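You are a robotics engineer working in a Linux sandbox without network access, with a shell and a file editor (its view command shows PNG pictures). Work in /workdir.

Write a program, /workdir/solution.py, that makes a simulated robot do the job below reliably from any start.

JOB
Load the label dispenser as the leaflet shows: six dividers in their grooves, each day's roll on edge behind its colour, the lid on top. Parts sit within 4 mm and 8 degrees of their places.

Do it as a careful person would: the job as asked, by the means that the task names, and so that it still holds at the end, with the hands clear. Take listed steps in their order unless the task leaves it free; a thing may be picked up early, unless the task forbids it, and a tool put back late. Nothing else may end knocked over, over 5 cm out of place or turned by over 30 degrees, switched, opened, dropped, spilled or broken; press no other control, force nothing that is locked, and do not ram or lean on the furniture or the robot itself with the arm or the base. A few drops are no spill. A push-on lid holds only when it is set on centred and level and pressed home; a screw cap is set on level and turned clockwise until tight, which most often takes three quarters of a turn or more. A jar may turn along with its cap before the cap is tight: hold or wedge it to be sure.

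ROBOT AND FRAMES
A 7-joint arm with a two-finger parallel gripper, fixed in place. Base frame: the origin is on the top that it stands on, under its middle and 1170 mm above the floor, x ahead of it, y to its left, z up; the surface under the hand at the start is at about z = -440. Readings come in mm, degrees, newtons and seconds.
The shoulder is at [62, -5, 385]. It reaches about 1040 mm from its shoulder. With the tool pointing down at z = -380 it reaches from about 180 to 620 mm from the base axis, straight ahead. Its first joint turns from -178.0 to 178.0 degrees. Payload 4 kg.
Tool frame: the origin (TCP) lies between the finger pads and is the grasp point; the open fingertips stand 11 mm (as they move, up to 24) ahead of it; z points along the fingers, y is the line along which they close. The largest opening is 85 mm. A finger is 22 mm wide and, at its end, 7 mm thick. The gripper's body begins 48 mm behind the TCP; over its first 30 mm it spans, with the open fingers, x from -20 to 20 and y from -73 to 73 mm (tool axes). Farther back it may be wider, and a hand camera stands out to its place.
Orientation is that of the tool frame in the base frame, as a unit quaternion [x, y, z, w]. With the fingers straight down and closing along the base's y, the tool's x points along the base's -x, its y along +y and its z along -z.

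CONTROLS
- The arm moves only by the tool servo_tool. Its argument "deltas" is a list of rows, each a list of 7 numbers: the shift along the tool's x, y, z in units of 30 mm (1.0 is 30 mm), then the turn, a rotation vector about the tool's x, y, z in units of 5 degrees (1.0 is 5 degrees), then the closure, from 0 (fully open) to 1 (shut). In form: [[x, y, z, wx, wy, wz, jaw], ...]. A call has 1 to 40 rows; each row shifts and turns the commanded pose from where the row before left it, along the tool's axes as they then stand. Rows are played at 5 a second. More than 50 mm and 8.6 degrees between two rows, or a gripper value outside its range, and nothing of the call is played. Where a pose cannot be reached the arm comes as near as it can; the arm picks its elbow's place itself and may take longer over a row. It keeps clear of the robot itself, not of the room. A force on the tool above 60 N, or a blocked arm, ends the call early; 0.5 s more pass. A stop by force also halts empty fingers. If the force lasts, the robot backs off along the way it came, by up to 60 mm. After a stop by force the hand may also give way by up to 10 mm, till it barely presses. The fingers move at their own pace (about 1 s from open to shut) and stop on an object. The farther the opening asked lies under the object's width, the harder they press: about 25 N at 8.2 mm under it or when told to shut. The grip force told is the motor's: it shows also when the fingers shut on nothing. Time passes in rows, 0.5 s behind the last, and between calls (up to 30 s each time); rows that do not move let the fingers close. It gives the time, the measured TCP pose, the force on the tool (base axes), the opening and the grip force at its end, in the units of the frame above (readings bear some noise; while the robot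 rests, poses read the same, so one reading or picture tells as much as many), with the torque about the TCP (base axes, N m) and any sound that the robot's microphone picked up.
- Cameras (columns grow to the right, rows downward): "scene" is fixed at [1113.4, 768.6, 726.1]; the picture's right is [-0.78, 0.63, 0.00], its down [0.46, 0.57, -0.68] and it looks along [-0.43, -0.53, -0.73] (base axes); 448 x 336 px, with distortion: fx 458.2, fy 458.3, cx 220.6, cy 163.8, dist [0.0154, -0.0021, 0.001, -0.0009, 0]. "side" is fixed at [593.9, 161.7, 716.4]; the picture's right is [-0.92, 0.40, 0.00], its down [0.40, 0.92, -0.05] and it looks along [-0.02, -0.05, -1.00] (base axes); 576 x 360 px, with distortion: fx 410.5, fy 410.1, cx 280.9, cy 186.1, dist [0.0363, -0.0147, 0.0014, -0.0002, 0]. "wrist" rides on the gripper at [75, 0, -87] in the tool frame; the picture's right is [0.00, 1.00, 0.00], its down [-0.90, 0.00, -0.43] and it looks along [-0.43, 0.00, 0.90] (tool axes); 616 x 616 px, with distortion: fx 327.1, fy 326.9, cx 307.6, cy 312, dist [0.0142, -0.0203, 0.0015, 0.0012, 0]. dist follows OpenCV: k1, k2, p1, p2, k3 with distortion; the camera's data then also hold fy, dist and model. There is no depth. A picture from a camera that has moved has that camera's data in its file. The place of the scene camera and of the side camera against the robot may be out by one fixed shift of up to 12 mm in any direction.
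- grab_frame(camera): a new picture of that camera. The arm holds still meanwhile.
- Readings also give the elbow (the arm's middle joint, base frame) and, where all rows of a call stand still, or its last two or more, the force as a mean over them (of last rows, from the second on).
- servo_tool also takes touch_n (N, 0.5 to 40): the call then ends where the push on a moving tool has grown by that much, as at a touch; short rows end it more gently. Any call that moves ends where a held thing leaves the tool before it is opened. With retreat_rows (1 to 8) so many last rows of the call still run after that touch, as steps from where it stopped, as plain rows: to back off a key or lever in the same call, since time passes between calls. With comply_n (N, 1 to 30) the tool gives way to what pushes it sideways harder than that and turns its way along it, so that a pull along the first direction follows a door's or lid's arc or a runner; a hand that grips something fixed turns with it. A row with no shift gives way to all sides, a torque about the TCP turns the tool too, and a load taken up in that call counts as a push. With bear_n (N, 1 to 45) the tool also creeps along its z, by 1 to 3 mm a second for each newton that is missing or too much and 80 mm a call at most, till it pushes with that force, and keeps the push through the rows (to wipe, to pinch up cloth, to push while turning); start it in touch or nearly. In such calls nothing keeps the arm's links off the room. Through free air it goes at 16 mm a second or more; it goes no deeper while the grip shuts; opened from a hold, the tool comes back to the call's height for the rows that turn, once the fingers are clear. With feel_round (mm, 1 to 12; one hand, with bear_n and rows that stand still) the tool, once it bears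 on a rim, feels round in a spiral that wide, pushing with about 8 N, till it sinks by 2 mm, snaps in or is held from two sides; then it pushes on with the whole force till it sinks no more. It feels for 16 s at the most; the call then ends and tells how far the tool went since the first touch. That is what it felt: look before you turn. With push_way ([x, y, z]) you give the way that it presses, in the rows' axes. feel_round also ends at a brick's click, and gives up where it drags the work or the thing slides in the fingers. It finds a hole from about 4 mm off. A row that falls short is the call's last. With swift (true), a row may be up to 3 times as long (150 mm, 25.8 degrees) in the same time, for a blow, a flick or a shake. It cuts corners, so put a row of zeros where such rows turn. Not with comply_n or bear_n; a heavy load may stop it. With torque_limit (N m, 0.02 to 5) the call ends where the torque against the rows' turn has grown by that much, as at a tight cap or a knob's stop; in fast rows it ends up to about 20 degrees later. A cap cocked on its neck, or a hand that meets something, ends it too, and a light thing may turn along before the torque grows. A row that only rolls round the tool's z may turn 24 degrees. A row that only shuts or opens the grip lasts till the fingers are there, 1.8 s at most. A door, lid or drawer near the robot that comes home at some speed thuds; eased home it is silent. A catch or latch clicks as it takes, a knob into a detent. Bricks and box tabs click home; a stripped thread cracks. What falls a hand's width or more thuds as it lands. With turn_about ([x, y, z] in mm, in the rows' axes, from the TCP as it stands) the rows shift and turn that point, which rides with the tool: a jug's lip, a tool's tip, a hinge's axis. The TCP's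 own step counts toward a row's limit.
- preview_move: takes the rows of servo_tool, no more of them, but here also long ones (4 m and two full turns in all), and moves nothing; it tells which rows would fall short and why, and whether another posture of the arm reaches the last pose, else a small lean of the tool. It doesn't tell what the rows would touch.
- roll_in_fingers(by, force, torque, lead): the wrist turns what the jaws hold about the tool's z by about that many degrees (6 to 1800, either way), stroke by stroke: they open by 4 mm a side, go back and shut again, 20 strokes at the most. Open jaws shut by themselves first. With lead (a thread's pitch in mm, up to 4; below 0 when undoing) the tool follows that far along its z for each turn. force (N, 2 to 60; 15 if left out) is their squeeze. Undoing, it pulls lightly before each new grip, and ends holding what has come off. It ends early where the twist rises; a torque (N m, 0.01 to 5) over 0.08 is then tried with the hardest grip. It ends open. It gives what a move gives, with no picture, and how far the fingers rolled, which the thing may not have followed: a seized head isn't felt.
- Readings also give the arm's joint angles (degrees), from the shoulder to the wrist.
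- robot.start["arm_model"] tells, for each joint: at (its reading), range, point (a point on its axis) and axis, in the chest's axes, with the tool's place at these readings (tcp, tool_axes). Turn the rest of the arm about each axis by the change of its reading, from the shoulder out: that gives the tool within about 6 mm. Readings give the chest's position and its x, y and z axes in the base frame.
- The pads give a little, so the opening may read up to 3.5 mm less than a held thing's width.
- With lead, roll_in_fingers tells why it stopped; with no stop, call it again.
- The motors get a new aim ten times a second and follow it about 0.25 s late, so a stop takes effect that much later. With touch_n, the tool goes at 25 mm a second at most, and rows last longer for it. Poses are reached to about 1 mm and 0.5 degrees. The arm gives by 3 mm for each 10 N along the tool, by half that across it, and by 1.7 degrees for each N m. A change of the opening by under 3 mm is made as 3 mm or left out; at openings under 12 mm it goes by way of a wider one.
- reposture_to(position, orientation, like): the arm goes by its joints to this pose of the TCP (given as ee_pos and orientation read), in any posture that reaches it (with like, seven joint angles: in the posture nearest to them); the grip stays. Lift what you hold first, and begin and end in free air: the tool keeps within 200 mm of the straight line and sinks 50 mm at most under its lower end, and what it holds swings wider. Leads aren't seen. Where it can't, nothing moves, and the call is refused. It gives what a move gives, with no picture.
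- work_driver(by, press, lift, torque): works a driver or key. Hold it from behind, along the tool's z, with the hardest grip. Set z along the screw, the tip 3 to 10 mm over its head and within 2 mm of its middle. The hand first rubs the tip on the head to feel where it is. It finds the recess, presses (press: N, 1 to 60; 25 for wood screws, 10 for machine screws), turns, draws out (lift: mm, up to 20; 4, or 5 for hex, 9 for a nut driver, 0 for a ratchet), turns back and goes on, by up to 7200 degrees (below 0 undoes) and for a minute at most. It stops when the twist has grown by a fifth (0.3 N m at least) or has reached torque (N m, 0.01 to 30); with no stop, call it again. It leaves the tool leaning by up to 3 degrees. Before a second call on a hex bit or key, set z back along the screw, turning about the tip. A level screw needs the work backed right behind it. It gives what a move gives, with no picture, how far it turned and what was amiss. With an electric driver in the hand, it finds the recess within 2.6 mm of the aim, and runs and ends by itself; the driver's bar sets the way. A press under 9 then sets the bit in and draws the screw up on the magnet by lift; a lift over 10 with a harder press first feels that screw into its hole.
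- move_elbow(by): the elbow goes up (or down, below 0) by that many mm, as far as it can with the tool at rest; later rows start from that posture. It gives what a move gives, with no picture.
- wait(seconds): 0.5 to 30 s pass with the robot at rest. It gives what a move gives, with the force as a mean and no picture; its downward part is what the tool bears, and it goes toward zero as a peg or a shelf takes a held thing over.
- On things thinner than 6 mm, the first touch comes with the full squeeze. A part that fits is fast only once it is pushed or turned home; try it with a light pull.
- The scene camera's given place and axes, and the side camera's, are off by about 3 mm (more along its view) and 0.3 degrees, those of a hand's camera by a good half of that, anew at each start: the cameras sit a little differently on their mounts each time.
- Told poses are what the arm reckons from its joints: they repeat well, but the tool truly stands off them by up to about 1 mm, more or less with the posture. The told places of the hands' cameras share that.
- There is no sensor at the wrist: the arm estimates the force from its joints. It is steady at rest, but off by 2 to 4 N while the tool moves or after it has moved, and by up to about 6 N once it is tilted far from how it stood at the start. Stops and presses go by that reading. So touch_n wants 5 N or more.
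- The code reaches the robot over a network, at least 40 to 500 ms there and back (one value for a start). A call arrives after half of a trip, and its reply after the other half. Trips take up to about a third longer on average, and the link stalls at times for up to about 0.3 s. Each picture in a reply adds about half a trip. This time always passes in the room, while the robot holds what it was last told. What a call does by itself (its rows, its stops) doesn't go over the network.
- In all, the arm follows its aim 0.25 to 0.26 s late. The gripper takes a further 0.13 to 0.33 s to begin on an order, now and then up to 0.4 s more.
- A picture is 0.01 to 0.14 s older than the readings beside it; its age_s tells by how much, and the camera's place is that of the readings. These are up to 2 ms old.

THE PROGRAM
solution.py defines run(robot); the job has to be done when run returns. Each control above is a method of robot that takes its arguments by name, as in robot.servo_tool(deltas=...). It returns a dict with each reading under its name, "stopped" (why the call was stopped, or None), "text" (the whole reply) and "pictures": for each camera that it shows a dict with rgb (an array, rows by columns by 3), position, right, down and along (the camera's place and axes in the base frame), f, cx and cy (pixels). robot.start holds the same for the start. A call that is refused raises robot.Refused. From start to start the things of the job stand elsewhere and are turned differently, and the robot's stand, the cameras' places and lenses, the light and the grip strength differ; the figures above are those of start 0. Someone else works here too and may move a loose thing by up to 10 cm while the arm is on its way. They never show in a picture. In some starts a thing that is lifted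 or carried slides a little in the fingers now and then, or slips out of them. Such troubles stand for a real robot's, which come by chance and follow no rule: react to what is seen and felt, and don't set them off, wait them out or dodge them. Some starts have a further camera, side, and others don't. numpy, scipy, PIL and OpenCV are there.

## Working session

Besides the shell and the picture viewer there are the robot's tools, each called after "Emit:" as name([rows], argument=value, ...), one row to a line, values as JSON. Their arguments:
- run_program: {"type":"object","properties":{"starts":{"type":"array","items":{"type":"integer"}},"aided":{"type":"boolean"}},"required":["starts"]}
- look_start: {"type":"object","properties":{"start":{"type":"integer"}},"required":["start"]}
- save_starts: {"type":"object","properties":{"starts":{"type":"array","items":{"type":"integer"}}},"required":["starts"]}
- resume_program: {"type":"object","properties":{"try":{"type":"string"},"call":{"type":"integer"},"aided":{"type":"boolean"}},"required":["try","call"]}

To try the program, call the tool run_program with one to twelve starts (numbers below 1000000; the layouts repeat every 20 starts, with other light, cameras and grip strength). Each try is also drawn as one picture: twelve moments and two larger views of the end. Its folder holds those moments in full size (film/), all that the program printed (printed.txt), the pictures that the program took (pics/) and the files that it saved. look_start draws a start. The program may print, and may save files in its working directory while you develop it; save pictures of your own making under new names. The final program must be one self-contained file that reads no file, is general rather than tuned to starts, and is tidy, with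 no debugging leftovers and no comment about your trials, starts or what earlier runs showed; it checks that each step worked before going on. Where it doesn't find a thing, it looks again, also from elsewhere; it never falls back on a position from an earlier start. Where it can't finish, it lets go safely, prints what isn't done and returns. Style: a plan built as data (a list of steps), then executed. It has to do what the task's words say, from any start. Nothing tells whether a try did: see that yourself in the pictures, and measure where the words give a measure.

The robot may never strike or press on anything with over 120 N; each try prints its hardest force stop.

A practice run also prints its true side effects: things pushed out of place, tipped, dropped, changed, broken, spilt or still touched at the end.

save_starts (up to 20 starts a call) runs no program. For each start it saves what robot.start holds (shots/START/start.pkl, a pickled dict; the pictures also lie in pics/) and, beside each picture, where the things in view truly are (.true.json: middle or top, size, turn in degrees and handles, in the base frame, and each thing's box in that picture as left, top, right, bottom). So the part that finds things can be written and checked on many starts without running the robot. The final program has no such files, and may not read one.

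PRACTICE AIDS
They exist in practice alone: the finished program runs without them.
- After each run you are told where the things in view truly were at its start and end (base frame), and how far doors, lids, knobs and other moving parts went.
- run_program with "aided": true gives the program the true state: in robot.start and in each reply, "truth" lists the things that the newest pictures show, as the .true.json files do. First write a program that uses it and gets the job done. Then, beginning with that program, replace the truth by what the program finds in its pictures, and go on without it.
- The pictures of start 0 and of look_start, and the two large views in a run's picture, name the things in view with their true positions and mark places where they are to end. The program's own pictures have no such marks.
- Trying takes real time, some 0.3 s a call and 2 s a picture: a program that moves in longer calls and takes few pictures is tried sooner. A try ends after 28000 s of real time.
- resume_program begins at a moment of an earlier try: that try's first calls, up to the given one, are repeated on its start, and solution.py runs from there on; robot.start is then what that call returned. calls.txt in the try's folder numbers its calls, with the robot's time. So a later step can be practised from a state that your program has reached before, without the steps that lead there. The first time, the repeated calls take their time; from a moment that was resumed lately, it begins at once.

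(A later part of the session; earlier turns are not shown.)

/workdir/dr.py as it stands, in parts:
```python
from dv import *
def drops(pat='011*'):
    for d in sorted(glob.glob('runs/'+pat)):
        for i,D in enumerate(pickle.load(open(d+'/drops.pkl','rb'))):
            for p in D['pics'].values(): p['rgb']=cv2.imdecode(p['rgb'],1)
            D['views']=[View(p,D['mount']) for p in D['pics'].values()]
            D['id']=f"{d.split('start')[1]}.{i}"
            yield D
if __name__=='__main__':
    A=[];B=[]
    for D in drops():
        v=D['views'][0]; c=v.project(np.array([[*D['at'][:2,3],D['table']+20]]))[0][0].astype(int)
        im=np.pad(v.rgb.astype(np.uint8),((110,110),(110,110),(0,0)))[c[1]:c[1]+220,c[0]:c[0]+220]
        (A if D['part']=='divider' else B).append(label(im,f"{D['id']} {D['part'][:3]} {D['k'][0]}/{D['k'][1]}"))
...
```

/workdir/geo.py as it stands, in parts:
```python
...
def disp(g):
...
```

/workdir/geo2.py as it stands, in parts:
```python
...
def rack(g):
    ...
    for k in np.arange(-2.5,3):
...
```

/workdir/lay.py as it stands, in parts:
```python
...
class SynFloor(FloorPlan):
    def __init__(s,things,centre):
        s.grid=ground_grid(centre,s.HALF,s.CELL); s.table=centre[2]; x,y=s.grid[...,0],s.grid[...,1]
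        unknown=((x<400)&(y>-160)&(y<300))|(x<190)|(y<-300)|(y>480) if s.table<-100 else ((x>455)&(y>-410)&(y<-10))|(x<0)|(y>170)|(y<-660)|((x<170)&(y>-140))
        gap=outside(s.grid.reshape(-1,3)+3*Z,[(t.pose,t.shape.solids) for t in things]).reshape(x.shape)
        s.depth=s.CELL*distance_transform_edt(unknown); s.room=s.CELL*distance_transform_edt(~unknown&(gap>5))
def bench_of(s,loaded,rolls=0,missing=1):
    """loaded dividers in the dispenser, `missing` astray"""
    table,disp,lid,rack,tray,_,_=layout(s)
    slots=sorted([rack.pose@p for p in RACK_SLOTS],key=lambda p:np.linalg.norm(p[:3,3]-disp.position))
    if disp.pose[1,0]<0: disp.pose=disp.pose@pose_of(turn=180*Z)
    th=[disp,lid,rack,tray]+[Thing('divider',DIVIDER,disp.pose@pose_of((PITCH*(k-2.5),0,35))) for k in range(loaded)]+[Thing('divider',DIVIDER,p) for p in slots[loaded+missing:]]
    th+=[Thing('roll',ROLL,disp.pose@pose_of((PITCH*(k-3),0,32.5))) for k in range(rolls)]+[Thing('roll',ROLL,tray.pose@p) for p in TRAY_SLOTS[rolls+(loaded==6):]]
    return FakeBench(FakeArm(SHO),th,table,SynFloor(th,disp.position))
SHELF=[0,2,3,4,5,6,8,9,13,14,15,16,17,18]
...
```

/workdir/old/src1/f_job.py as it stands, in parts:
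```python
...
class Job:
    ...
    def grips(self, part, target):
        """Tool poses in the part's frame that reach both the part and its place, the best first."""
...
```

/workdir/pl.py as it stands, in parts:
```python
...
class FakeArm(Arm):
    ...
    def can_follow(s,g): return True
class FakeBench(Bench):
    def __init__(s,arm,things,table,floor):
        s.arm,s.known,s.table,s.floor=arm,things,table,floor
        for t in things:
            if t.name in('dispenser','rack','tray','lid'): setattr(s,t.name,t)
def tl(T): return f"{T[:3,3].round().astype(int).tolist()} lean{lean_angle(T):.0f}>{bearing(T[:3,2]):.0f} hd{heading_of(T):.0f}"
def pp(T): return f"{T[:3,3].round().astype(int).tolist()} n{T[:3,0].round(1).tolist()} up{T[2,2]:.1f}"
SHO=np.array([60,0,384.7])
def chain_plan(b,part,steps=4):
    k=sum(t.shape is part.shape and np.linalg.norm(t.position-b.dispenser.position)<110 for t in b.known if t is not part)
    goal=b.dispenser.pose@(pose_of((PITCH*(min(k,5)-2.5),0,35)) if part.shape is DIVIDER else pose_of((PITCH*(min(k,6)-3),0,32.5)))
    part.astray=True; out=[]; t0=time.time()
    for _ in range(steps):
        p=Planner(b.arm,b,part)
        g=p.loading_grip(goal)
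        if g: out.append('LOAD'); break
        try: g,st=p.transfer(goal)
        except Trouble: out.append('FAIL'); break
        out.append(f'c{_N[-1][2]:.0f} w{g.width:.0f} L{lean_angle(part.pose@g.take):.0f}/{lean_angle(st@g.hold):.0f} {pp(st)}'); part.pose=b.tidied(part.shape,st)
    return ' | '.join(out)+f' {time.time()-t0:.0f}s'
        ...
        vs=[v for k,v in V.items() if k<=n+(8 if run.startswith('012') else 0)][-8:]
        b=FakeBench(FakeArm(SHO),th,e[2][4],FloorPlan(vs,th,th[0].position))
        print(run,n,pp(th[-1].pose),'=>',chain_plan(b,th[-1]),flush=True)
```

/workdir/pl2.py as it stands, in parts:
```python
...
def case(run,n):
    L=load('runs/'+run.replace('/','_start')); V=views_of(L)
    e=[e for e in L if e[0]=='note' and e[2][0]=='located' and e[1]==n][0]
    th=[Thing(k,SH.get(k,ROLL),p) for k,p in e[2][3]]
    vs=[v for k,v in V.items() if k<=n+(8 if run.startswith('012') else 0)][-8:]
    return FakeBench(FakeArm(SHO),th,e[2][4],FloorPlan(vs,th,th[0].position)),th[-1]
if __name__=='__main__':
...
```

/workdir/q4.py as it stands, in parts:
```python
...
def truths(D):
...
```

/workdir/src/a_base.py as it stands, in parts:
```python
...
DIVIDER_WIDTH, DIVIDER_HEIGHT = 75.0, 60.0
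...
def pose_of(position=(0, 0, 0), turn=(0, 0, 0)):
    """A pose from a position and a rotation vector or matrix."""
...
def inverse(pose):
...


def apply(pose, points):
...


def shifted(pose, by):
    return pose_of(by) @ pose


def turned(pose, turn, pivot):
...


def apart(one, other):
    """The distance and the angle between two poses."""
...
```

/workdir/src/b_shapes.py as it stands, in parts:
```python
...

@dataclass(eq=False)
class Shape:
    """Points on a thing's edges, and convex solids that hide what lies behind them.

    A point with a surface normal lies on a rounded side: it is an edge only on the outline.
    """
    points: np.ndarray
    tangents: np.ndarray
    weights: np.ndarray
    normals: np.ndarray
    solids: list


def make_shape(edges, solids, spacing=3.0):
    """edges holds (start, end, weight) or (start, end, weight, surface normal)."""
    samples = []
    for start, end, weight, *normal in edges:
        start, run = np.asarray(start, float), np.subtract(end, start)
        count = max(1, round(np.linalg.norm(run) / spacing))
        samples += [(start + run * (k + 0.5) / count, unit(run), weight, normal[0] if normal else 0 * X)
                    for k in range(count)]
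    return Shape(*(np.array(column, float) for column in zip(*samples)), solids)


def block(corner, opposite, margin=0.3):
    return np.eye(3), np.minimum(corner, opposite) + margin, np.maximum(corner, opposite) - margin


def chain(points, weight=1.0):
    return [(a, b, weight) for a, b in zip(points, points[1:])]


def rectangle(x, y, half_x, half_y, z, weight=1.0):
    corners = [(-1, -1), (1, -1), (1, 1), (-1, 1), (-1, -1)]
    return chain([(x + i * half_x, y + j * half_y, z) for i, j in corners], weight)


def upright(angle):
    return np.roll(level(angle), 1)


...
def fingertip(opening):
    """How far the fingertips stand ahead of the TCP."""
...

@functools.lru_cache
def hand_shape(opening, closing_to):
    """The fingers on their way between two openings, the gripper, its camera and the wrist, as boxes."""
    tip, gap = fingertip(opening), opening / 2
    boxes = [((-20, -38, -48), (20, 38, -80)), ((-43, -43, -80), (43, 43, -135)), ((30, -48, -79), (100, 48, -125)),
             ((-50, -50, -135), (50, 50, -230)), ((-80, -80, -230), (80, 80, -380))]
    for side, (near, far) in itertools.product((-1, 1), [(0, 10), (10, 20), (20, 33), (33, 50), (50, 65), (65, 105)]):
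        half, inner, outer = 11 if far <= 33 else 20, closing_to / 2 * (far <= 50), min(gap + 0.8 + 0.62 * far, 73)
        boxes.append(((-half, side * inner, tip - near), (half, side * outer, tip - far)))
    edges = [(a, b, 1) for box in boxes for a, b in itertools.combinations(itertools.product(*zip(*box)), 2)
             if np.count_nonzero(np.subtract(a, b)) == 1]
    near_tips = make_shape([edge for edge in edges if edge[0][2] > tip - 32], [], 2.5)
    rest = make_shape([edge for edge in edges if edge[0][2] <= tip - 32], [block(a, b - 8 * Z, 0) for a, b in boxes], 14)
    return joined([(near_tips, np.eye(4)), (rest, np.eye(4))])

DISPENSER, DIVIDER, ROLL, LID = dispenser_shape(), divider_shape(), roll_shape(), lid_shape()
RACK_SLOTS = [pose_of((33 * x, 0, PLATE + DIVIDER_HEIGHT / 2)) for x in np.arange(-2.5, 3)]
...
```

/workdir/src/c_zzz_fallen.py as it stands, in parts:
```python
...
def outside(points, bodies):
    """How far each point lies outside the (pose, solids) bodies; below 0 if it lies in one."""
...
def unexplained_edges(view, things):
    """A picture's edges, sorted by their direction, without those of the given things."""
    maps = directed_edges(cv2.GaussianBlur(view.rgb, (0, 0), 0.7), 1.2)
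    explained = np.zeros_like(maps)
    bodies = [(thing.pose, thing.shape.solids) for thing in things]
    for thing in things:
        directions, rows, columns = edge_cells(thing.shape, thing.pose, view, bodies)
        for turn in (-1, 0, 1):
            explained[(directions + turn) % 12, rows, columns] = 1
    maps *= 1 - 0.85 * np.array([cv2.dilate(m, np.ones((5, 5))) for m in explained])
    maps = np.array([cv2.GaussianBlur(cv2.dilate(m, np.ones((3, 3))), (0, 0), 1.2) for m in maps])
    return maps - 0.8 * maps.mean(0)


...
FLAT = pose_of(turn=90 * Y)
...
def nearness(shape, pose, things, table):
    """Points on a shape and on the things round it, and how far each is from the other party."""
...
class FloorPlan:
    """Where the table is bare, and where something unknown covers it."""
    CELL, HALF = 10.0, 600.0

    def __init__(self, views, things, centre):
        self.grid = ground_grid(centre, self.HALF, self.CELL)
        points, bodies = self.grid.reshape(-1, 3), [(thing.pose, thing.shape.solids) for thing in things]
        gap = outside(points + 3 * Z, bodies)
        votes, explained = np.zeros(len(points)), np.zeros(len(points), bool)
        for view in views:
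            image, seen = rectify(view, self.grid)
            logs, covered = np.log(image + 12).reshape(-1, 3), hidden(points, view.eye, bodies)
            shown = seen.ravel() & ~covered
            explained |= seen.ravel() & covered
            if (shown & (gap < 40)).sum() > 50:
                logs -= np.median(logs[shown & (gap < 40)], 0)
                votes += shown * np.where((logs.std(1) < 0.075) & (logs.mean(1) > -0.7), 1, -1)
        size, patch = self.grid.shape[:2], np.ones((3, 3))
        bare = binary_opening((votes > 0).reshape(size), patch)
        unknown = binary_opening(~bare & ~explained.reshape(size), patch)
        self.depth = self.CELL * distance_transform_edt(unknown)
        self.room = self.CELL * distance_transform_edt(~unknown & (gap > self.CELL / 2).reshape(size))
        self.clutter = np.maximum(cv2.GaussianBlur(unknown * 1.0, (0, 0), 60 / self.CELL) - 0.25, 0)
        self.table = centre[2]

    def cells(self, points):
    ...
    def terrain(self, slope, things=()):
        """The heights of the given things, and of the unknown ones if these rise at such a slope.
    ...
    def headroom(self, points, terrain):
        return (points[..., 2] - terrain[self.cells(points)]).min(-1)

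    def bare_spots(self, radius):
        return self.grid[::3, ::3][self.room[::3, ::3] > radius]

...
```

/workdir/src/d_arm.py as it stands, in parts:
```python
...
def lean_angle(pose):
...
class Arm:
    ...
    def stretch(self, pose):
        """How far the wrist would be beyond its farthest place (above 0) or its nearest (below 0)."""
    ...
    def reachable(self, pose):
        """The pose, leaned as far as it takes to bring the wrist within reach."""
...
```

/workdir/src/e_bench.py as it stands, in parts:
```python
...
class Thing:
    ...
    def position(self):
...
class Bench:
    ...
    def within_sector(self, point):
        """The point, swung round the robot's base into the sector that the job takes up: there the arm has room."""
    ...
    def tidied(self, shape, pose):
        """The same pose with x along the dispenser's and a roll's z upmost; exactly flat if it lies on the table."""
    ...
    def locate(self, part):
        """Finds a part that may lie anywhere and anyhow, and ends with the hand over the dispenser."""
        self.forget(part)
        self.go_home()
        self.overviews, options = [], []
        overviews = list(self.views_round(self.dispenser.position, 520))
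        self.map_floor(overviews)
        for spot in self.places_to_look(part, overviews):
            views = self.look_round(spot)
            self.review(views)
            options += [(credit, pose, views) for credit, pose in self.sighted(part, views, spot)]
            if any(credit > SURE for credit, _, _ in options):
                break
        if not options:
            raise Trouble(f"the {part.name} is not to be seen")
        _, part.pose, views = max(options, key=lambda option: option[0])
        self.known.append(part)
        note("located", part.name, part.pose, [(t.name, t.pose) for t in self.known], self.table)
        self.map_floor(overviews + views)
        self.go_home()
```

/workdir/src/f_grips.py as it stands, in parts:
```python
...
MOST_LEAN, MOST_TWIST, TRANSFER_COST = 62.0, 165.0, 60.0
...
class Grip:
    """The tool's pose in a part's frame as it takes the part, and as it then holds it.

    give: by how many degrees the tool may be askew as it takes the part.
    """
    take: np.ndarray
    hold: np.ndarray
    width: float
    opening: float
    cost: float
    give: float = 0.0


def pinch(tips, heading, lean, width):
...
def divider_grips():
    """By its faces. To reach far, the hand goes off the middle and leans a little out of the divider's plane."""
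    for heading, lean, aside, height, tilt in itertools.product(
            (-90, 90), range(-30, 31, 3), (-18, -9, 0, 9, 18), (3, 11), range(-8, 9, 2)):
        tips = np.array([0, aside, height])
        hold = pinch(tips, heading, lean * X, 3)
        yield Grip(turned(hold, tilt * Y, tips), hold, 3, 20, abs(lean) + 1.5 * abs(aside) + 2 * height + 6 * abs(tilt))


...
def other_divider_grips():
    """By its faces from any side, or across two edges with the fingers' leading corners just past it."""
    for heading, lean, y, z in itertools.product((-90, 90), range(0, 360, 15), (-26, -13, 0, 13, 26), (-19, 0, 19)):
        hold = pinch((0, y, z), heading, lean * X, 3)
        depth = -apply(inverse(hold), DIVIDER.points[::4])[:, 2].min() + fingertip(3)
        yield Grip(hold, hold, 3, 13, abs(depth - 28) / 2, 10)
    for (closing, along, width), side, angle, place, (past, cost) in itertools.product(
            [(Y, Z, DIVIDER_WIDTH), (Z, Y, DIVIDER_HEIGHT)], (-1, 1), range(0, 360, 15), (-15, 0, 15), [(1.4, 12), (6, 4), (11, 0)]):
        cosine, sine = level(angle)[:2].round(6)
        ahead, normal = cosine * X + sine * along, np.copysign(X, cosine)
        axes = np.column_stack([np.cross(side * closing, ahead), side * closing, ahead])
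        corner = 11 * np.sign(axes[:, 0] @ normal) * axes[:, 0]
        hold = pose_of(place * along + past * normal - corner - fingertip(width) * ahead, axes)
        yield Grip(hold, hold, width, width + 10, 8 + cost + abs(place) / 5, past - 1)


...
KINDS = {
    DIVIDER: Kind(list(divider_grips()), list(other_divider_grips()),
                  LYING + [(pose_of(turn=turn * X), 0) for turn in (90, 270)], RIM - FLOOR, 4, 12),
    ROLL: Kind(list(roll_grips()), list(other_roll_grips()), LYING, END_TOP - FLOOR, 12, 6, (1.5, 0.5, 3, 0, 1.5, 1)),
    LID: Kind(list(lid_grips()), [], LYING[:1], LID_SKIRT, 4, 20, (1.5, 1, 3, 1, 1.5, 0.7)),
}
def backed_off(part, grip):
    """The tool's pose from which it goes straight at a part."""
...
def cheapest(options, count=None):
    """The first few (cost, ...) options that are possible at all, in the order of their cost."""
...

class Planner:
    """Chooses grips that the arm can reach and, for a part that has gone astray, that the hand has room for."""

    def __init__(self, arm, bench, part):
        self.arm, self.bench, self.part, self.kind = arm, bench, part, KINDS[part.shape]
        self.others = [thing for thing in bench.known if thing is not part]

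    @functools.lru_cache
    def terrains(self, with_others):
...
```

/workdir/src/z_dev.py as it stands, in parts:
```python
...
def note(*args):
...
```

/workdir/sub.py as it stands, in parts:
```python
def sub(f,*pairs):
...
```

Emit:
resume_program(try="013_start5", call=76, aided=true)

```text
start 5: the program ran to its end; ended at 260 s after 29 calls; force stops 0; side effects: dl divider0 is still touched; picture: runs/019_start5/film.png
truly, at the start (base frame, mm): label dispenser middle [597.0, 56.0, -405.0], turned 94.0 degrees; divider middle [517.0, 240.0, -404.0], turned 74.0 degrees; divider middle [525.0, 271.0, -404.0], turned 74.0 degrees; divider middle [534.0, 303.0, -404.0], turned 74.0 degrees; divider middle [543.0, 335.0, -404.0], turned 74.0 degrees; divider middle [552.0, 367.0, -404.0], turned 74.0 degrees; divider middle [561.0, 399.0, -404.0], turned 74.0 degrees; monday label roll middle [547.0, -125.0, -406.0], turned -3.0 degrees; tuesday label roll middle [541.0, -236.0, -406.0], turned -3.0 degrees; wednesday label roll middle [458.0, -148.0, -406.0], turned -3.0 degrees; thursday label roll middle [631.0, -213.0, -406.0], turned -3.0 degrees; friday label roll middle [544.0, -180.0, -406.0], turned -3.0 degrees; saturday label roll middle [455.0, -204.0, -406.0], turned -3.0 degrees; sunday label roll middle [634.0, -157.0, -406.0], turned -3.0 degrees; dispenser lid middle [477.0, 52.0, -422.0], turned 91.0 degrees
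truly, at the end (base frame, mm): label dispenser middle [597.0, 56.0, -405.0], turned 94.0 degrees; divider middle [421.0, 387.0, -418.0], turned 156.0 degrees; divider middle [525.0, 272.0, -404.0], turned 74.0 degrees; divider middle [534.0, 303.0, -404.0], turned 74.0 degrees; divider middle [543.0, 335.0, -404.0], turned 74.0 degrees; divider middle [552.0, 367.0, -404.0], turned 74.0 degrees; divider middle [561.0, 399.0, -404.0], turned 74.0 degrees; monday label roll middle [547.0, -125.0, -406.0], turned -3.0 degrees; tuesday label roll middle [541.0, -236.0, -406.0], turned -3.0 degrees; wednesday label roll middle [458.0, -148.0, -406.0], turned -3.0 degrees; thursday label roll middle [631.0, -213.0, -406.0], turned -3.0 degrees; friday label roll middle [544.0, -180.0, -406.0], turned -3.0 degrees; saturday label roll middle [455.0, -204.0, -406.0], turned -3.0 degrees; sunday label roll middle [634.0, -157.0, -406.0], turned -3.0 degrees; dispenser lid middle [477.0, 52.0, -422.0], turned 91.0 degrees; divider holder middle [539.0, 319.0, -431.0], turned 74.0 degrees
start 74.8 29.4 [  8.8  -2.  -16.6] 105.0 [-419.0, -416.0]
moved 74.8 29.0 [  9.3  -2.2 -16.3] 143.0 [-420.0, -417.0]
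moved 74.8 29.2 [  9.4  -2.1 -16.6] 145.0 [-420.0, -416.0]
moved 74.8 28.9 [  9.5  -2.7 -16.9] 143.0 [-420.0, -416.0]
moved 74.5 28.4 [  9.2  -2.4 -16.8] 159.0 [-420.0, -416.0]
```

Emit:
resume_program(try="013_start3", call=233, aided=true)

```text
start 3: the program ran to its end; ended at 647 s after 12 calls; force stops 0; side effects: none; picture: runs/020_start3/film.png
truly, at the start (base frame, mm): label dispenser middle [599.0, 49.0, -405.0], turned 109.0 degrees; divider middle [533.0, 225.0, -404.0], turned 115.0 degrees; divider middle [518.0, 255.0, -404.0], turned 115.0 degrees; divider middle [504.0, 285.0, -404.0], turned 115.0 degrees; divider middle [490.0, 314.0, -404.0], turned 115.0 degrees; divider middle [476.0, 344.0, -404.0], turned 115.0 degrees; divider middle [462.0, 374.0, -404.0], turned 115.0 degrees; monday label roll middle [559.0, -134.0, -406.0], turned -1.0 degrees; tuesday label roll middle [557.0, -246.0, -406.0], turned -1.0 degrees; wednesday label roll middle [470.0, -161.0, -406.0], turned -1.0 degrees; thursday label roll middle [645.0, -219.0, -406.0], turned -1.0 degrees; friday label roll middle [558.0, -190.0, -406.0], turned -1.0 degrees; saturday label roll middle [469.0, -217.0, -406.0], turned -1.0 degrees; sunday label roll middle [646.0, -163.0, -406.0], turned -1.0 degrees; dispenser lid middle [461.0, 60.0, -422.0], turned 90.0 degrees
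truly, at the end (base frame, mm): label dispenser middle [600.0, 49.0, -405.0], turned 109.0 degrees; divider middle [626.0, -27.0, -405.0], turned 109.0 degrees; divider middle [616.0, 3.0, -405.0], turned 109.0 degrees; divider middle [332.0, 369.0, -438.0], turned 19.0 degrees; divider middle [595.0, 64.0, -405.0], turned 109.0 degrees; divider middle [373.0, -260.0, -438.0], turned -50.0 degrees; divider middle [462.0, 373.0, -404.0], turned 115.0 degrees; monday label roll middle [559.0, -134.0, -406.0], turned -1.0 degrees; tuesday label roll middle [557.0, -246.0, -406.0], turned -1.0 degrees; wednesday label roll middle [470.0, -161.0, -406.0], turned -1.0 degrees; thursday label roll middle [645.0, -219.0, -406.0], turned -1.0 degrees; friday label roll middle [558.0, -190.0, -406.0], turned -1.0 degrees; saturday label roll middle [469.0, -217.0, -406.0], turned -1.0 degrees; sunday label roll middle [646.0, -163.0, -406.0], turned -1.0 degrees; dispenser lid middle [461.0, 60.0, -422.0], turned 90.0 degrees; roll cradle middle [558.0, -190.0, -435.0], turned 89.0 degrees
truly, parts that move: syrup pump slides from 0 (shut) to 35 (open) mm: -0 at the start, -0 to -0 on the way, -0 at the end
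start 74.8 28.1 [  3.8   6.1 -17.4] -15.0 [-419.0, -416.0]
moved 74.8 27.9 [  3.3   6.3 -17.2] 13.0 [-419.0, -416.0]
LOST 9 stopped in row 6: th
```

```bash
cd /workdir && rm -rf old/src4 && cp -r src old/src4 && cat sub.py && python - <<'P'
from sub import sub
s=open('src/f_grips.py').read()
head=s[:s.index('class Planner:')]
new='''@dataclass(eq=False)
class Stations:
    """Poses, all the same way up, in which a part may be put down to be gripped anew.

    drop: how far it may drop into them. onward: for each, the cost of loading the part from there.
    """
    poses: np.ndarray
    costs: np.ndarray
    drop: float = 0.0
    raised: bool = False

    def __post_init__(self):
        self.onward = np.full(len(self.poses), np.inf)


class Planner:
    """Chooses grips that the arm can reach and, for a part that has gone astray, that the hand has room for."""

    def __init__(self, arm, bench, part):
        self.arm, self.bench, self.part, self.kind = arm, bench, part, KINDS[part.shape]
        self.others = [thing for thing in bench.known if thing is not part]

    @functools.lru_cache
    def terrains(self, with_others):
        """What surely stands on the table, and what may."""
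        return self.bench.floor.terrain(1.6, self.others if with_others else []), self.bench.floor.terrain(5)

    def can_carry(self, grip, goal):
        """Whether the joints allow the whole way to the part and on to a goal."""
        above, before, give = self.bench.above, backed_off(self.part, grip), goal @ grip.hold
        take = self.part.pose @ grip.take
        return self.arm.can_follow([above(before), before, take, above(take), above(give), give])

    def strain(self, tools, grip, with_others=True):
        """The costs of many poses of the tool, by their lean, their twist and what may stand under the hand."""
        lean, twist = lean_angle(tools), np.abs(self.arm.twist(tools))
        possible = (lean < MOST_LEAN) & (twist < MOST_TWIST) & (np.abs(self.arm.stretch(tools)) < 4)
        costs = np.where(possible, lean / 3 + np.maximum(0, twist - 120) / 4, np.inf)
        if possible.any():
            points = apply_each(tools[possible], hand_corners(grip.opening, grip.width))
            sure, feared = self.bench.floor.headroom(points, np.array(self.terrains(with_others)))
            costs[possible] += np.where(sure > 0, np.maximum(0, -feared) / 3, np.inf)
        return costs

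    def gap(self, tool, opening, closing_to):
        """How near the hand comes to the table and to the other things."""
        return nearness(hand_shape(opening, closing_to), tool, self.others, self.bench.table)[1].min()

    def exact_strain(self, tool, grip):
        """The cost of one pose of the tool, with the things round it taken as they are shaped."""
        cost = self.strain(tool[None], grip, False)[0]
        for opening in (grip.width, grip.opening):
            gap = self.gap(tool, opening, grip.width) if cost < np.inf else 0
            cost += 2 * max(0, 4 - gap) + 25 * max(0, -0.5 - gap) if gap > -2 else np.inf
        return cost

    def risk(self, tool, grip):
        """The cost of gripping the part as it lies, given the earlier misses."""
        cost = self.exact_strain(tool, grip) + 25 * sum(np.hypot(*apart(tool, missed)) < 25 for _, missed in self.part.misses)
        fits = cost < np.inf and nearness(hand_shape(grip.opening, grip.opening), tool, [self.part], -np.inf)[1].min() > -0.5
        return cost if fits else np.inf

    def loading_grip(self, goal):
        """A grip with which the part can go straight to its place, or None."""
        arm, pose = self.arm, self.part.pose

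        def cost(grip):
            tools = np.array([pose @ grip.take, goal @ grip.hold])
            twist = np.abs(arm.twist(tools)).max()
            return grip.cost + 12 * np.abs(arm.stretch(tools)).sum() + twist / 10 + max(0, twist - 120)

        ranked = sorted((grip for grip in self.kind.grips if self.part.astray or not grip.shifts), key=cost)
        if self.part.astray:
            options = ((cost(grip) + 2 * self.risk(pose @ grip.take, grip), grip)
                       for grip in ranked if abs(arm.stretch(goal @ grip.hold)) < 4)
            ranked = [grip for _, grip in cheapest(options, 60)]
        return next((grip for grip in ranked[:3] + ranked[3:60:8] if self.can_carry(grip, goal)), None)

    def table_stations(self):
        """Yields the stations on bare spots of the table, those for the upright part first."""
        bench, floor, points = self.bench, self.bench.floor, self.part.shape.points
        room = floor.room(self.others)
        spots = [spot for spot in floor.grid[::3, ::3][room[::3, ::3] > 18] if np.allclose(bench.within_sector(spot), spot)
                 and np.linalg.norm(spot - self.arm.shoulder) < FARTHEST + WRIST_LENGTH + 20]
        places = [pose_of(spot, yaw * Z) for spot in spots[::len(spots) // 120 + 1] for yaw in range(0, 360, 15)]
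        for turn, drop in self.kind.rests:
            poses = np.reshape(places, (-1, 4, 4)) @ shifted(turn, -apply(turn, points)[:, 2].min() * Z)
            margin = room[floor.cells(apply_each(poses, points[::6]))].min(1)
            yield Stations(poses[margin > 8], np.maximum(0, 30 - margin[margin > 8]), drop)

    def raised_stations(self):
        """Yields the stations of a divider that is laid across three standing ones. There the hand has room to lean."""
        standing = [thing.pose for thing in self.bench.rack.contents + self.bench.dispenser.contents if thing.shape is DIVIDER]
        middles = [pose for pose in standing if sum(apart(pose, other)[0] < 40 for other in standing) == 3]
        places = [pose @ pose_of((DIVIDER_HEIGHT / 2 + 1.5) * Z, yaw * Z) for pose in middles for yaw in (90, 270)]
        if places and self.part.shape is DIVIDER:
            yield from (Stations(np.array(places) @ turn, np.full(len(places), 10.0), raised=True) for turn in (FLAT, inverse(FLAT)))

    def station_costs(self, groups, grip):
        """Yields for a grip: stations, which of them suit it, at what costs, and whether it can also take the part there."""
        for stations in groups:
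            tools, low = stations.poses @ grip.hold, 0
            if len(tools) == 0 or lean_angle(tools[0]) > MOST_LEAN:
                continue
            if stations.raised:
                costs = np.array([self.exact_strain(tool, grip) for tool in tools])
            else:
                low = self.bench.table - 0.5 - apply(tools[0], hand_corners(grip.width, grip.width))[:, 2].min()
                costs = self.strain(tools, grip) if low < stations.drop else np.inf
            suited = np.flatnonzero(costs < np.inf)
            if len(suited):
                yield stations, suited, (costs + stations.costs)[suited], low <= 0

    def links(self, goal):
        """Each other grip with the stations that suit it, and with the costs of going on from these worked out backwards."""
        groups = [*self.table_stations(), *self.raised_stations()]
        upright = groups[0]
        for grip in self.kind.grips[::7]:
            if self.arm.stretch(goal @ grip.hold) == 0:
                upright.onward = np.minimum(upright.onward, grip.cost / 3 + self.strain(upright.poses @ grip.take, grip))
        links = [(grip, list(self.station_costs(groups, grip))) for grip in self.kind.other_grips]
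        for grip, ends in 3 * links:
            best = min(((stations.onward[suited] + costs).min() for stations, suited, costs, _ in ends), default=np.inf)
            for stations, suited, costs, _ in (end for end in ends if end[3]):
                stations.onward[suited] = np.minimum(stations.onward[suited], TRANSFER_COST + grip.cost + costs + best)
        return links

    def transfer(self, goal):
        """For a part that cannot be loaded as it lies: a grip and a better pose to bring it to, or None."""
        pose, options = self.part.pose, []
        for grip, ends in self.links(goal):
            tips = pose_of(fingertip(grip.width) * Z)
            ways = cheapest((stations.onward[suited[k]] + costs[k], stations.poses[suited[k]]) for stations, suited, costs, _ in ends
                            for k in np.argsort(stations.onward[suited] + costs)[:40:10])
            if ways and lean_angle(pose @ grip.take) < MOST_LEAN:
                tool = self.arm.reachable(pose @ grip.take @ tips) @ inverse(tips)
                askew = apart(tool, pose @ grip.take)[1]
                cost = grip.cost + 2 * askew + self.risk(tool, grip) if askew <= grip.give else np.inf
                options += [(cost + more, replace(grip, take=inverse(pose) @ tool), station) for more, station in ways[:3]]
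        for cost, grip, station in cheapest(options)[:30]:
            note("transfer", self.part.name, cost, len(cheapest(options)), grip.width, pose @ grip.take, station, station @ grip.hold)
            if self.can_carry(grip, station):
                return grip, station
        return None
'''
open('src/f_grips.py','w').write(head+new)
sub('src/f_grips.py',
('''    give: by how many degrees the tool may be askew as it takes the part.
''','''    give: by how many degrees the tool may be askew as it takes the part.
    shifts: whether it moves the part so much as it shuts that the part has to stand free.
'''),
('''    give: float = 0.0
''','''    give: float = 0.0
    shifts: bool = False
'''),
('''(3, 11), range(-8, 9, 2)):''','''(3, 11), (-20, -14, *range(-8, 9, 2), 14, 20)):'''),
('''        yield Grip(turned(hold, tilt * Y, tips), hold, 3, 20, abs(lean) + 1.5 * abs(aside) + 2 * height + 6 * abs(tilt))''',
'''        cost = abs(lean) + 1.5 * abs(aside) + 2 * height + 6 * abs(tilt)
        yield Grip(turned(hold, tilt * Y, tips), hold, 3, max(20, 1.6 * abs(tilt)), cost, shifts=abs(tilt) > 8)'''),
('''        yield Grip(hold, hold, width, width + 10, 8 + cost + abs(place) / 5, past - 1)''',
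'''        loose = past < 2 and sine == 0
        yield Grip(hold, hold, width, width + 10, 8 + cost + 70 * loose + abs(place) / 5, past - 1)'''),
('''"""By its faces from any side, or across two edges with the fingers' leading corners just past it."""''',
'''"""By its faces from any side, or across two edges with the fingers' leading corners just past it.

    Fingertips that stand square on it and barely pass it hold poorly.
    """'''))
sub('src/a_base.py',('''def shifted(pose, by):''','''def apply_each(poses, points):
    return points @ poses[:, :3, :3].transpose(0, 2, 1) + poses[:, None, :3, 3]


def shifted(pose, by):'''))
sub('src/b_shapes.py',('''DISPENSER, DIVIDER, ROLL, LID =''','''@functools.lru_cache
def hand_corners(opening, closing_to):
    """A few of the hand's points that stand for all of it, the outermost first."""
    points = hand_shape(opening, closing_to).points
    chosen, distance = [], np.linalg.norm(points, axis=1)
    weight = 1 / (45 + np.abs(points[:, 2]))
    for _ in range(160):
        chosen.append(points[np.argmax(distance * weight)])
        distance = np.minimum(distance, np.linalg.norm(points - chosen[-1], axis=1))
    return np.array(chosen)


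DISPENSER, DIVIDER, ROLL, LID ='''))
sub('src/c_zzz_fallen.py',
('CELL, HALF = 10.0, 600.0','CELL, HALF = 6.0, 600.0'),
('np.ones((3, 3))\n        bare','np.ones((5, 5))\n        bare'),
('''        self.room = self.CELL * distance_transform_edt(~unknown & (gap > self.CELL / 2).reshape(size))
''',''),
('''        return (points[..., 2] - terrain[self.cells(points)]).min(-1)

    def bare_spots(self, radius):
        return self.grid[::3, ::3][self.room[::3, ::3] > radius]''','''        return (points[..., 2] - terrain[(..., *self.cells(points))]).min(-1)

    def room(self, things):
        """How far each cell is from the given things and from the unknown ones."""
        gap = outside(self.grid.reshape(-1, 3) + 3 * Z, [(thing.pose, thing.shape.solids) for thing in things])
        return self.CELL * distance_transform_edt((self.depth == 0) & (gap > 0).reshape(self.depth.shape))'''))
sub('lay.py',("; s.room=s.CELL*distance_transform_edt(~unknown&(gap>5))",""),("        gap=outside(s.grid.reshape(-1,3)+3*Z,[(t.pose,t.shape.solids) for t in things]).reshape(x.shape)\n",""),
("if t.name in","if t.name in") if False else ("    return FakeBench(","    disp.contents=[t for t in th[4:4+loaded]]; rack.contents=th[4+loaded:4+loaded+len(slots[loaded+missing:])]\n    return FakeBench("))
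sub('pl.py',("""        try: g,st=p.transfer(goal)
        except Trouble: out.append('FAIL'); break
""","""        r=p.transfer(goal)
        if not r: out.append('FAIL'); break
        g,st=r
"""),("""setattr(s,t.name,t)
""","""setattr(s,t.name,t)
        for h in (s.dispenser,s.rack):
            if not h.contents: h.contents=[t for t in things[:-1] if t.shape is DIVIDER and abs((inverse(h.pose)@t.pose)[1,3])<4 and abs((inverse(h.pose)@t.pose)[0,3])<100 and t.pose[2,2]>.99]
"""),("steps=4","steps=5"))
P
OMP_NUM_THREADS=1 python pl.py 013/3:80,196,363 013/5:40 012/31:94 2>&1 | cut -c1-420
```

```text
def sub(f,*pairs):
    s=open(f).read()
    for a,b in pairs:
        assert s.count(a)==1,(f,a,s.count(a))
        s=s.replace(a,b)
    open(f,'w').write(s)
013/3 80 [516, 250, -421] n[-0.0, -0.0, -1.0] up-0.0 => c283 w75 L0/0 [476, 343, -373] n[-0.0, -0.0, -1.0] up0.0 | c183 w75 L45/45 [664, 132, -411] n[-1.0, 0.3, 0.0] up1.0 | LOAD 21s
013/3 196 [473, 255, -426] n[0.2, 0.1, -1.0] up0.1 => c194 w75 L28/30 [628, 293, -439] n[-0.0, -0.0, -1.0] up0.0 | FAIL 14s
013/3 363 [548, 186, -435] n[-0.0, 0.1, -1.0] up0.1 => FAIL 14s
013/5 40 [609, 32, -422] n[0.3, 0.0, -1.0] up0.2 => c192 w60 L14/15 [543, 336, -374] n[-0.0, 0.0, -1.0] up0.0 | c57 w75 L45/45 [465, 212, -412] n[0.0, 1.0, 0.0] up1.0 | LOAD 35s
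012/31 94 [208, -393, 11] n[-0.3, -0.0, -1.0] up-0.0 => c88 w75 L34/60 [373, -562, 29] n[-0.0, -1.0, 0.0] up1.0 | LOAD 30s
```

```bash
cd /workdir && cat > q12.py <<'P'
from pl2 import *
b,part=case('013/3',196); part.astray=True
goal=b.dispenser.pose@pose_of((PITCH*(3-2.5),0,35))
p=Planner(b.arm,b,part); g,st=p.transfer(goal); print(pp(st),tl(st@g.hold),len(b.rack.contents),len(b.dispenser.contents))
part.pose=b.tidied(part.shape,st); print(pp(part.pose),b.table)
p=Planner(b.arm,b,part)
for grip,ends in p.links(goal):
    T=part.pose@grip.take
    best=min(((s.onward[u]+c).min() for s,u,c,_ in ends),default=np.inf)
    if lean_angle(T)<62 and abs(b.arm.stretch(T))<8 and p.gap(T,grip.width,grip.width)>-2: print(grip.width,grip.cost,tl(T),round(b.arm.stretch(T),1),p.strain(T[None],grip).round(),p.exact_strain(T,grip),p.risk(T,grip),best)
P
OMP_NUM_THREADS=1 python q12.py | head -40
```

```text
[628, 293, -439] n[-0.0, -0.0, -1.0] up0.0 [620, 285, -423] lean30>45 hd45 1 3
[628, 293, -441] n[0.0, 0.0, 1.0] up0.0 -442.0796701930888
75.0 23.0 [620, 285, -424] lean30>45 hd45 5.3 [inf] inf inf 169.9207216824134
75.0 23.0 [616, 281, -424] lean45>45 hd45 5.0 [inf] inf inf 61.920712169035276
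```

```bash
cd /workdir && python - <<'P'
from sub import sub
sub('src/f_grips.py',
('''    def strain(self, tools, grip, with_others=True):
        """The costs of many poses of the tool, by their lean, their twist and what may stand under the hand."""
''','''    def strain(self, tools, grip, wary=True):
        """The costs of many poses of the tool, by their lean, their twist and what may stand under the hand.

        If wary, it keeps a margin from the things known and from the end of the arm's reach.
        """
'''),
("(np.abs(self.arm.stretch(tools)) < 4)\n        costs","(np.abs(self.arm.stretch(tools)) < (0.1 if wary else 4))\n        costs"),
("self.terrains(with_others)))","self.terrains(wary)))"))
sub('src/e_bench.py',("        self.overviews, options = [], []\n","        self.table, self.overviews, options = self.dispenser.position[2], [], []\n"))
sub('pl.py',("b=FakeBench(FakeArm(SHO),th,e[2][4],","b=FakeBench(FakeArm(SHO),th,th[0].position[2],"))
sub('pl2.py',("FakeBench(FakeArm(SHO),th,e[2][4],","FakeBench(FakeArm(SHO),th,th[0].position[2],"))
P
cat > mc.py <<'P'
from lay import *
import sys
rng=np.random.default_rng(int(sys.argv[1])); what=sys.argv[3] if len(sys.argv)>3 else 'div'
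_links=Planner.links; C={}
def links(s,goal):
    if 'l' not in C: C['l']=_links(s,goal)
    return C['l']
Planner.links=links
for s in map(int,sys.argv[2].split(',')):
    k=int(rng.integers(0,6 if what=='div' else 7)); b=bench_of(s,k) if what=='div' else bench_of(s,6,k); C.clear(); res=[]; t0=time.time()
    shape,h=(DIVIDER,1.5) if what=='div' else (ROLL,12.9); src=b.rack if what=='div' else b.tray
    while len(res)<8:
        u=rng.random(); c=src.position*u+b.dispenser.position*(1-u)+np.r_[rng.normal(0,60,2),h]
        P=pose_of(c,rng.uniform(0,360)*Z)@FLAT; pts=apply(P,shape.points)
        if nearness(shape,P,b.known,-1e9)[1].min()<.5 or b.floor.depth[b.floor.cells(pts)].max()>0: continue
        part=Thing('divider' if what=='div' else 'roll',shape,P); b.known.append(part)
        r=chain_plan(b,part); b.known.pop()
        res.append(f"r{np.hypot(*c[:2]):.0f}:"+('FAIL' if 'FAIL' in r else '' if 'LOAD' in r else 'LONG')+str(r.count('|'))+('v' if ' L0/' in r.split('|')[0] else ''))
    print(s,k,' '.join(res),f'{time.time()-t0:.0f}s',flush=True)
P
export OMP_NUM_THREADS=1; (python mc.py 1 0,2,3,4,5,6,8,1 > v/m1.txt 2>&1 &) ; python mc.py 2 9,13,14,15,16,17,18,7 > v/m2.txt 2>&1; sleep 20; cat v/m1.txt v/m2.txt
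```

```text
0 2 r680:FAIL0 r600:2 r710:FAIL0 r707:FAIL0 r626:FAIL0 r615:2 r619:2 r608:2 29s
2 3 r722:FAIL0 r727:FAIL0 r717:FAIL0 r758:FAIL0 r740:FAIL0 r706:FAIL0 r537:2 r737:FAIL0 20s
3 0 r771:FAIL0 r702:FAIL0 r690:FAIL0 r685:FAIL0 r683:FAIL0 r655:FAIL0 r733:FAIL0 r709:FAIL0 23s
4 3 r647:FAIL0 r725:FAIL0 r678:FAIL0 r538:2 r787:FAIL0 r666:FAIL0 r717:FAIL0 r746:FAIL0 19s
5 4 r699:FAIL0 r710:FAIL0 r772:FAIL0 r733:FAIL0 r725:FAIL0 r646:FAIL0 r767:FAIL0 r694:FAIL0 23s
6 3 r678:FAIL0 r704:FAIL0 r749:FAIL0 r709:FAIL0 r690:FAIL0 r718:FAIL0 r747:FAIL0 r643:FAIL0 20s
8 3 r729:FAIL0 r718:FAIL0 r734:FAIL0 r772:FAIL0 r667:FAIL0 r722:FAIL0 r728:FAIL0 r706:FAIL0 21s
1 2 r278:2 r280:2 r284:1 r353:1 r226:1 r381:2 r296:2 r357:1 56s
9 5 r708:FAIL0 r748:FAIL0 r730:FAIL0 r518:2 r705:FAIL0 r698:FAIL0 r702:FAIL0 r718:FAIL0 35s
13 1 r656:FAIL0 r709:FAIL0 r730:FAIL0 r749:FAIL0 r706:FAIL0 r746:FAIL0 r708:FAIL0 r718:FAIL0 21s
14 0 r661:FAIL0 r659:FAIL0 r637:FAIL0 r687:FAIL0 r527:2 r727:FAIL0 r694:FAIL0 r661:FAIL0 28s
15 3 r661:FAIL0 r525:2 r706:FAIL0 r620:2 r690:FAIL0 r710:FAIL0 r689:FAIL0 r653:FAIL0 27s
16 0 r712:FAIL0 r650:FAIL0 r696:FAIL0 r519:2v r716:FAIL0 r683:FAIL0 r530:1 r706:FAIL0 22s
17 2 r721:FAIL0 r665:FAIL0 r632:2 r550:2 r681:FAIL0 r639:FAIL0 r535:2v r675:2 30s
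18 1 r717:FAIL0 r681:FAIL0 r683:FAIL0 r745:FAIL0 r674:2 r795:FAIL0 r699:FAIL0 r683:FAIL0 22s
7 1 r346:2 r400:1 r531:2 r531:1 r375:1 r298:1 r293:1 r292:2 63s
```

```bash
cd /workdir && cat > q13.py <<'P'
from q4 import *
for D in drops():
    if D['table']>-100: continue
    T=truths(D)
    print(D['id'],D['part'][:3],np.round(D['at'][:3,3]).astype(int).tolist(),[(f"r{np.hypot(*t['centre'][:2]):.0f}",[int(a) for a in t['centre']],t['tilt']) for t in T])
P
python q13.py
```

```text
0.0 div [591, -22, -281] [('r576', [575, -34, -397], 32)]
0.1 div [480, 250, -281] [('r576', [575, -34, -397], 32), ('r546', [467, 283, -404], 0)]
0.2 div [498, 260, -281] [('r576', [575, -34, -397], 32), ('r545', [467, 281, -404], 5), ('r551', [471, 286, -404], 8)]
0.3 Mon [545, -115, -281] [('r632', [621, -120, -406], 90)]
0.4 lid [453, 29, -283] [('r460', [459, 29, -422], 0)]
3.0 div [518, 254, -308] [('r577', [518, 254, -404], 0)]
3.1 div [491, 307, -281] [('r577', [519, 253, -404], 0), ('r578', [497, 295, -420], 90)]
3.2 Tue [600, -81, -283] [('r2875', [1854, 2197, -1142], 90), ('r3047', [1912, 2372, -1142], 90)]
3.3 Thu [613, -54, -282] [('r636', [631, -76, -413], 90)]
3.4 Fri [557, -190, -293] [('r589', [558, -190, -406], 90)]
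3.5 Sat [473, -205, -282] [('r559', [515, -217, -406], 90)]
3.6 lid [458, -1, -201] [('r471', [471, 3, -419], 1)]
9.0 div [574, 55, -282] [('r590', [585, 73, -421], 96)]
9.1 div [562, 148, -283] [('r590', [585, 73, -421], 96), ('r596', [563, 195, -410], 0)]
9.2 div [583, 86, -282] [('r591', [587, 70, -422], 96), ('r596', [563, 195, -410], 0), ('r603', [593, 110, -420], 88)]
9.3 div [510, 328, -282] [('r591', [587, 69, -422], 96), ('r596', [563, 195, -410], 0), ('r602', [593, 104, -419], 86), ('r611', [507, 341, -404], 0)]
9.4 div [532, 272, -283] [('r591', [587, 69, -422], 96), ('r596', [563, 195, -410], 0), ('r602', [593, 104, -419], 86), ('r610', [507, 340, -404], 5), ('r554', [433, 346, -429], 98)]
9.5 div [605, 142, -283] [('r591', [587, 69, -422], 96), ('r596', [563, 195, -410], 0), ('r602', [593, 104, -419], 86), ('r610', [507, 340, -404], 5), ('r554', [433, 346, -429], 98), ('r620', [604, 142, -397], 14)]
9.6 Thu [592, 50, -283] [('r2660', [2660, -4, -1143], 90)]
9.7 Fri [598, 95, -283] [('r619', [607, 121, -401], 179)]
9.8 Sat [458, -216, -315] [('r507', [459, -216, -407], 90)]
9.9 Sun [630, -150, -282] [('r577', [544, -191, -417], 180)]
9.10 lid [446, 90, -202] [('r462', [453, 89, -422], 0)]
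```

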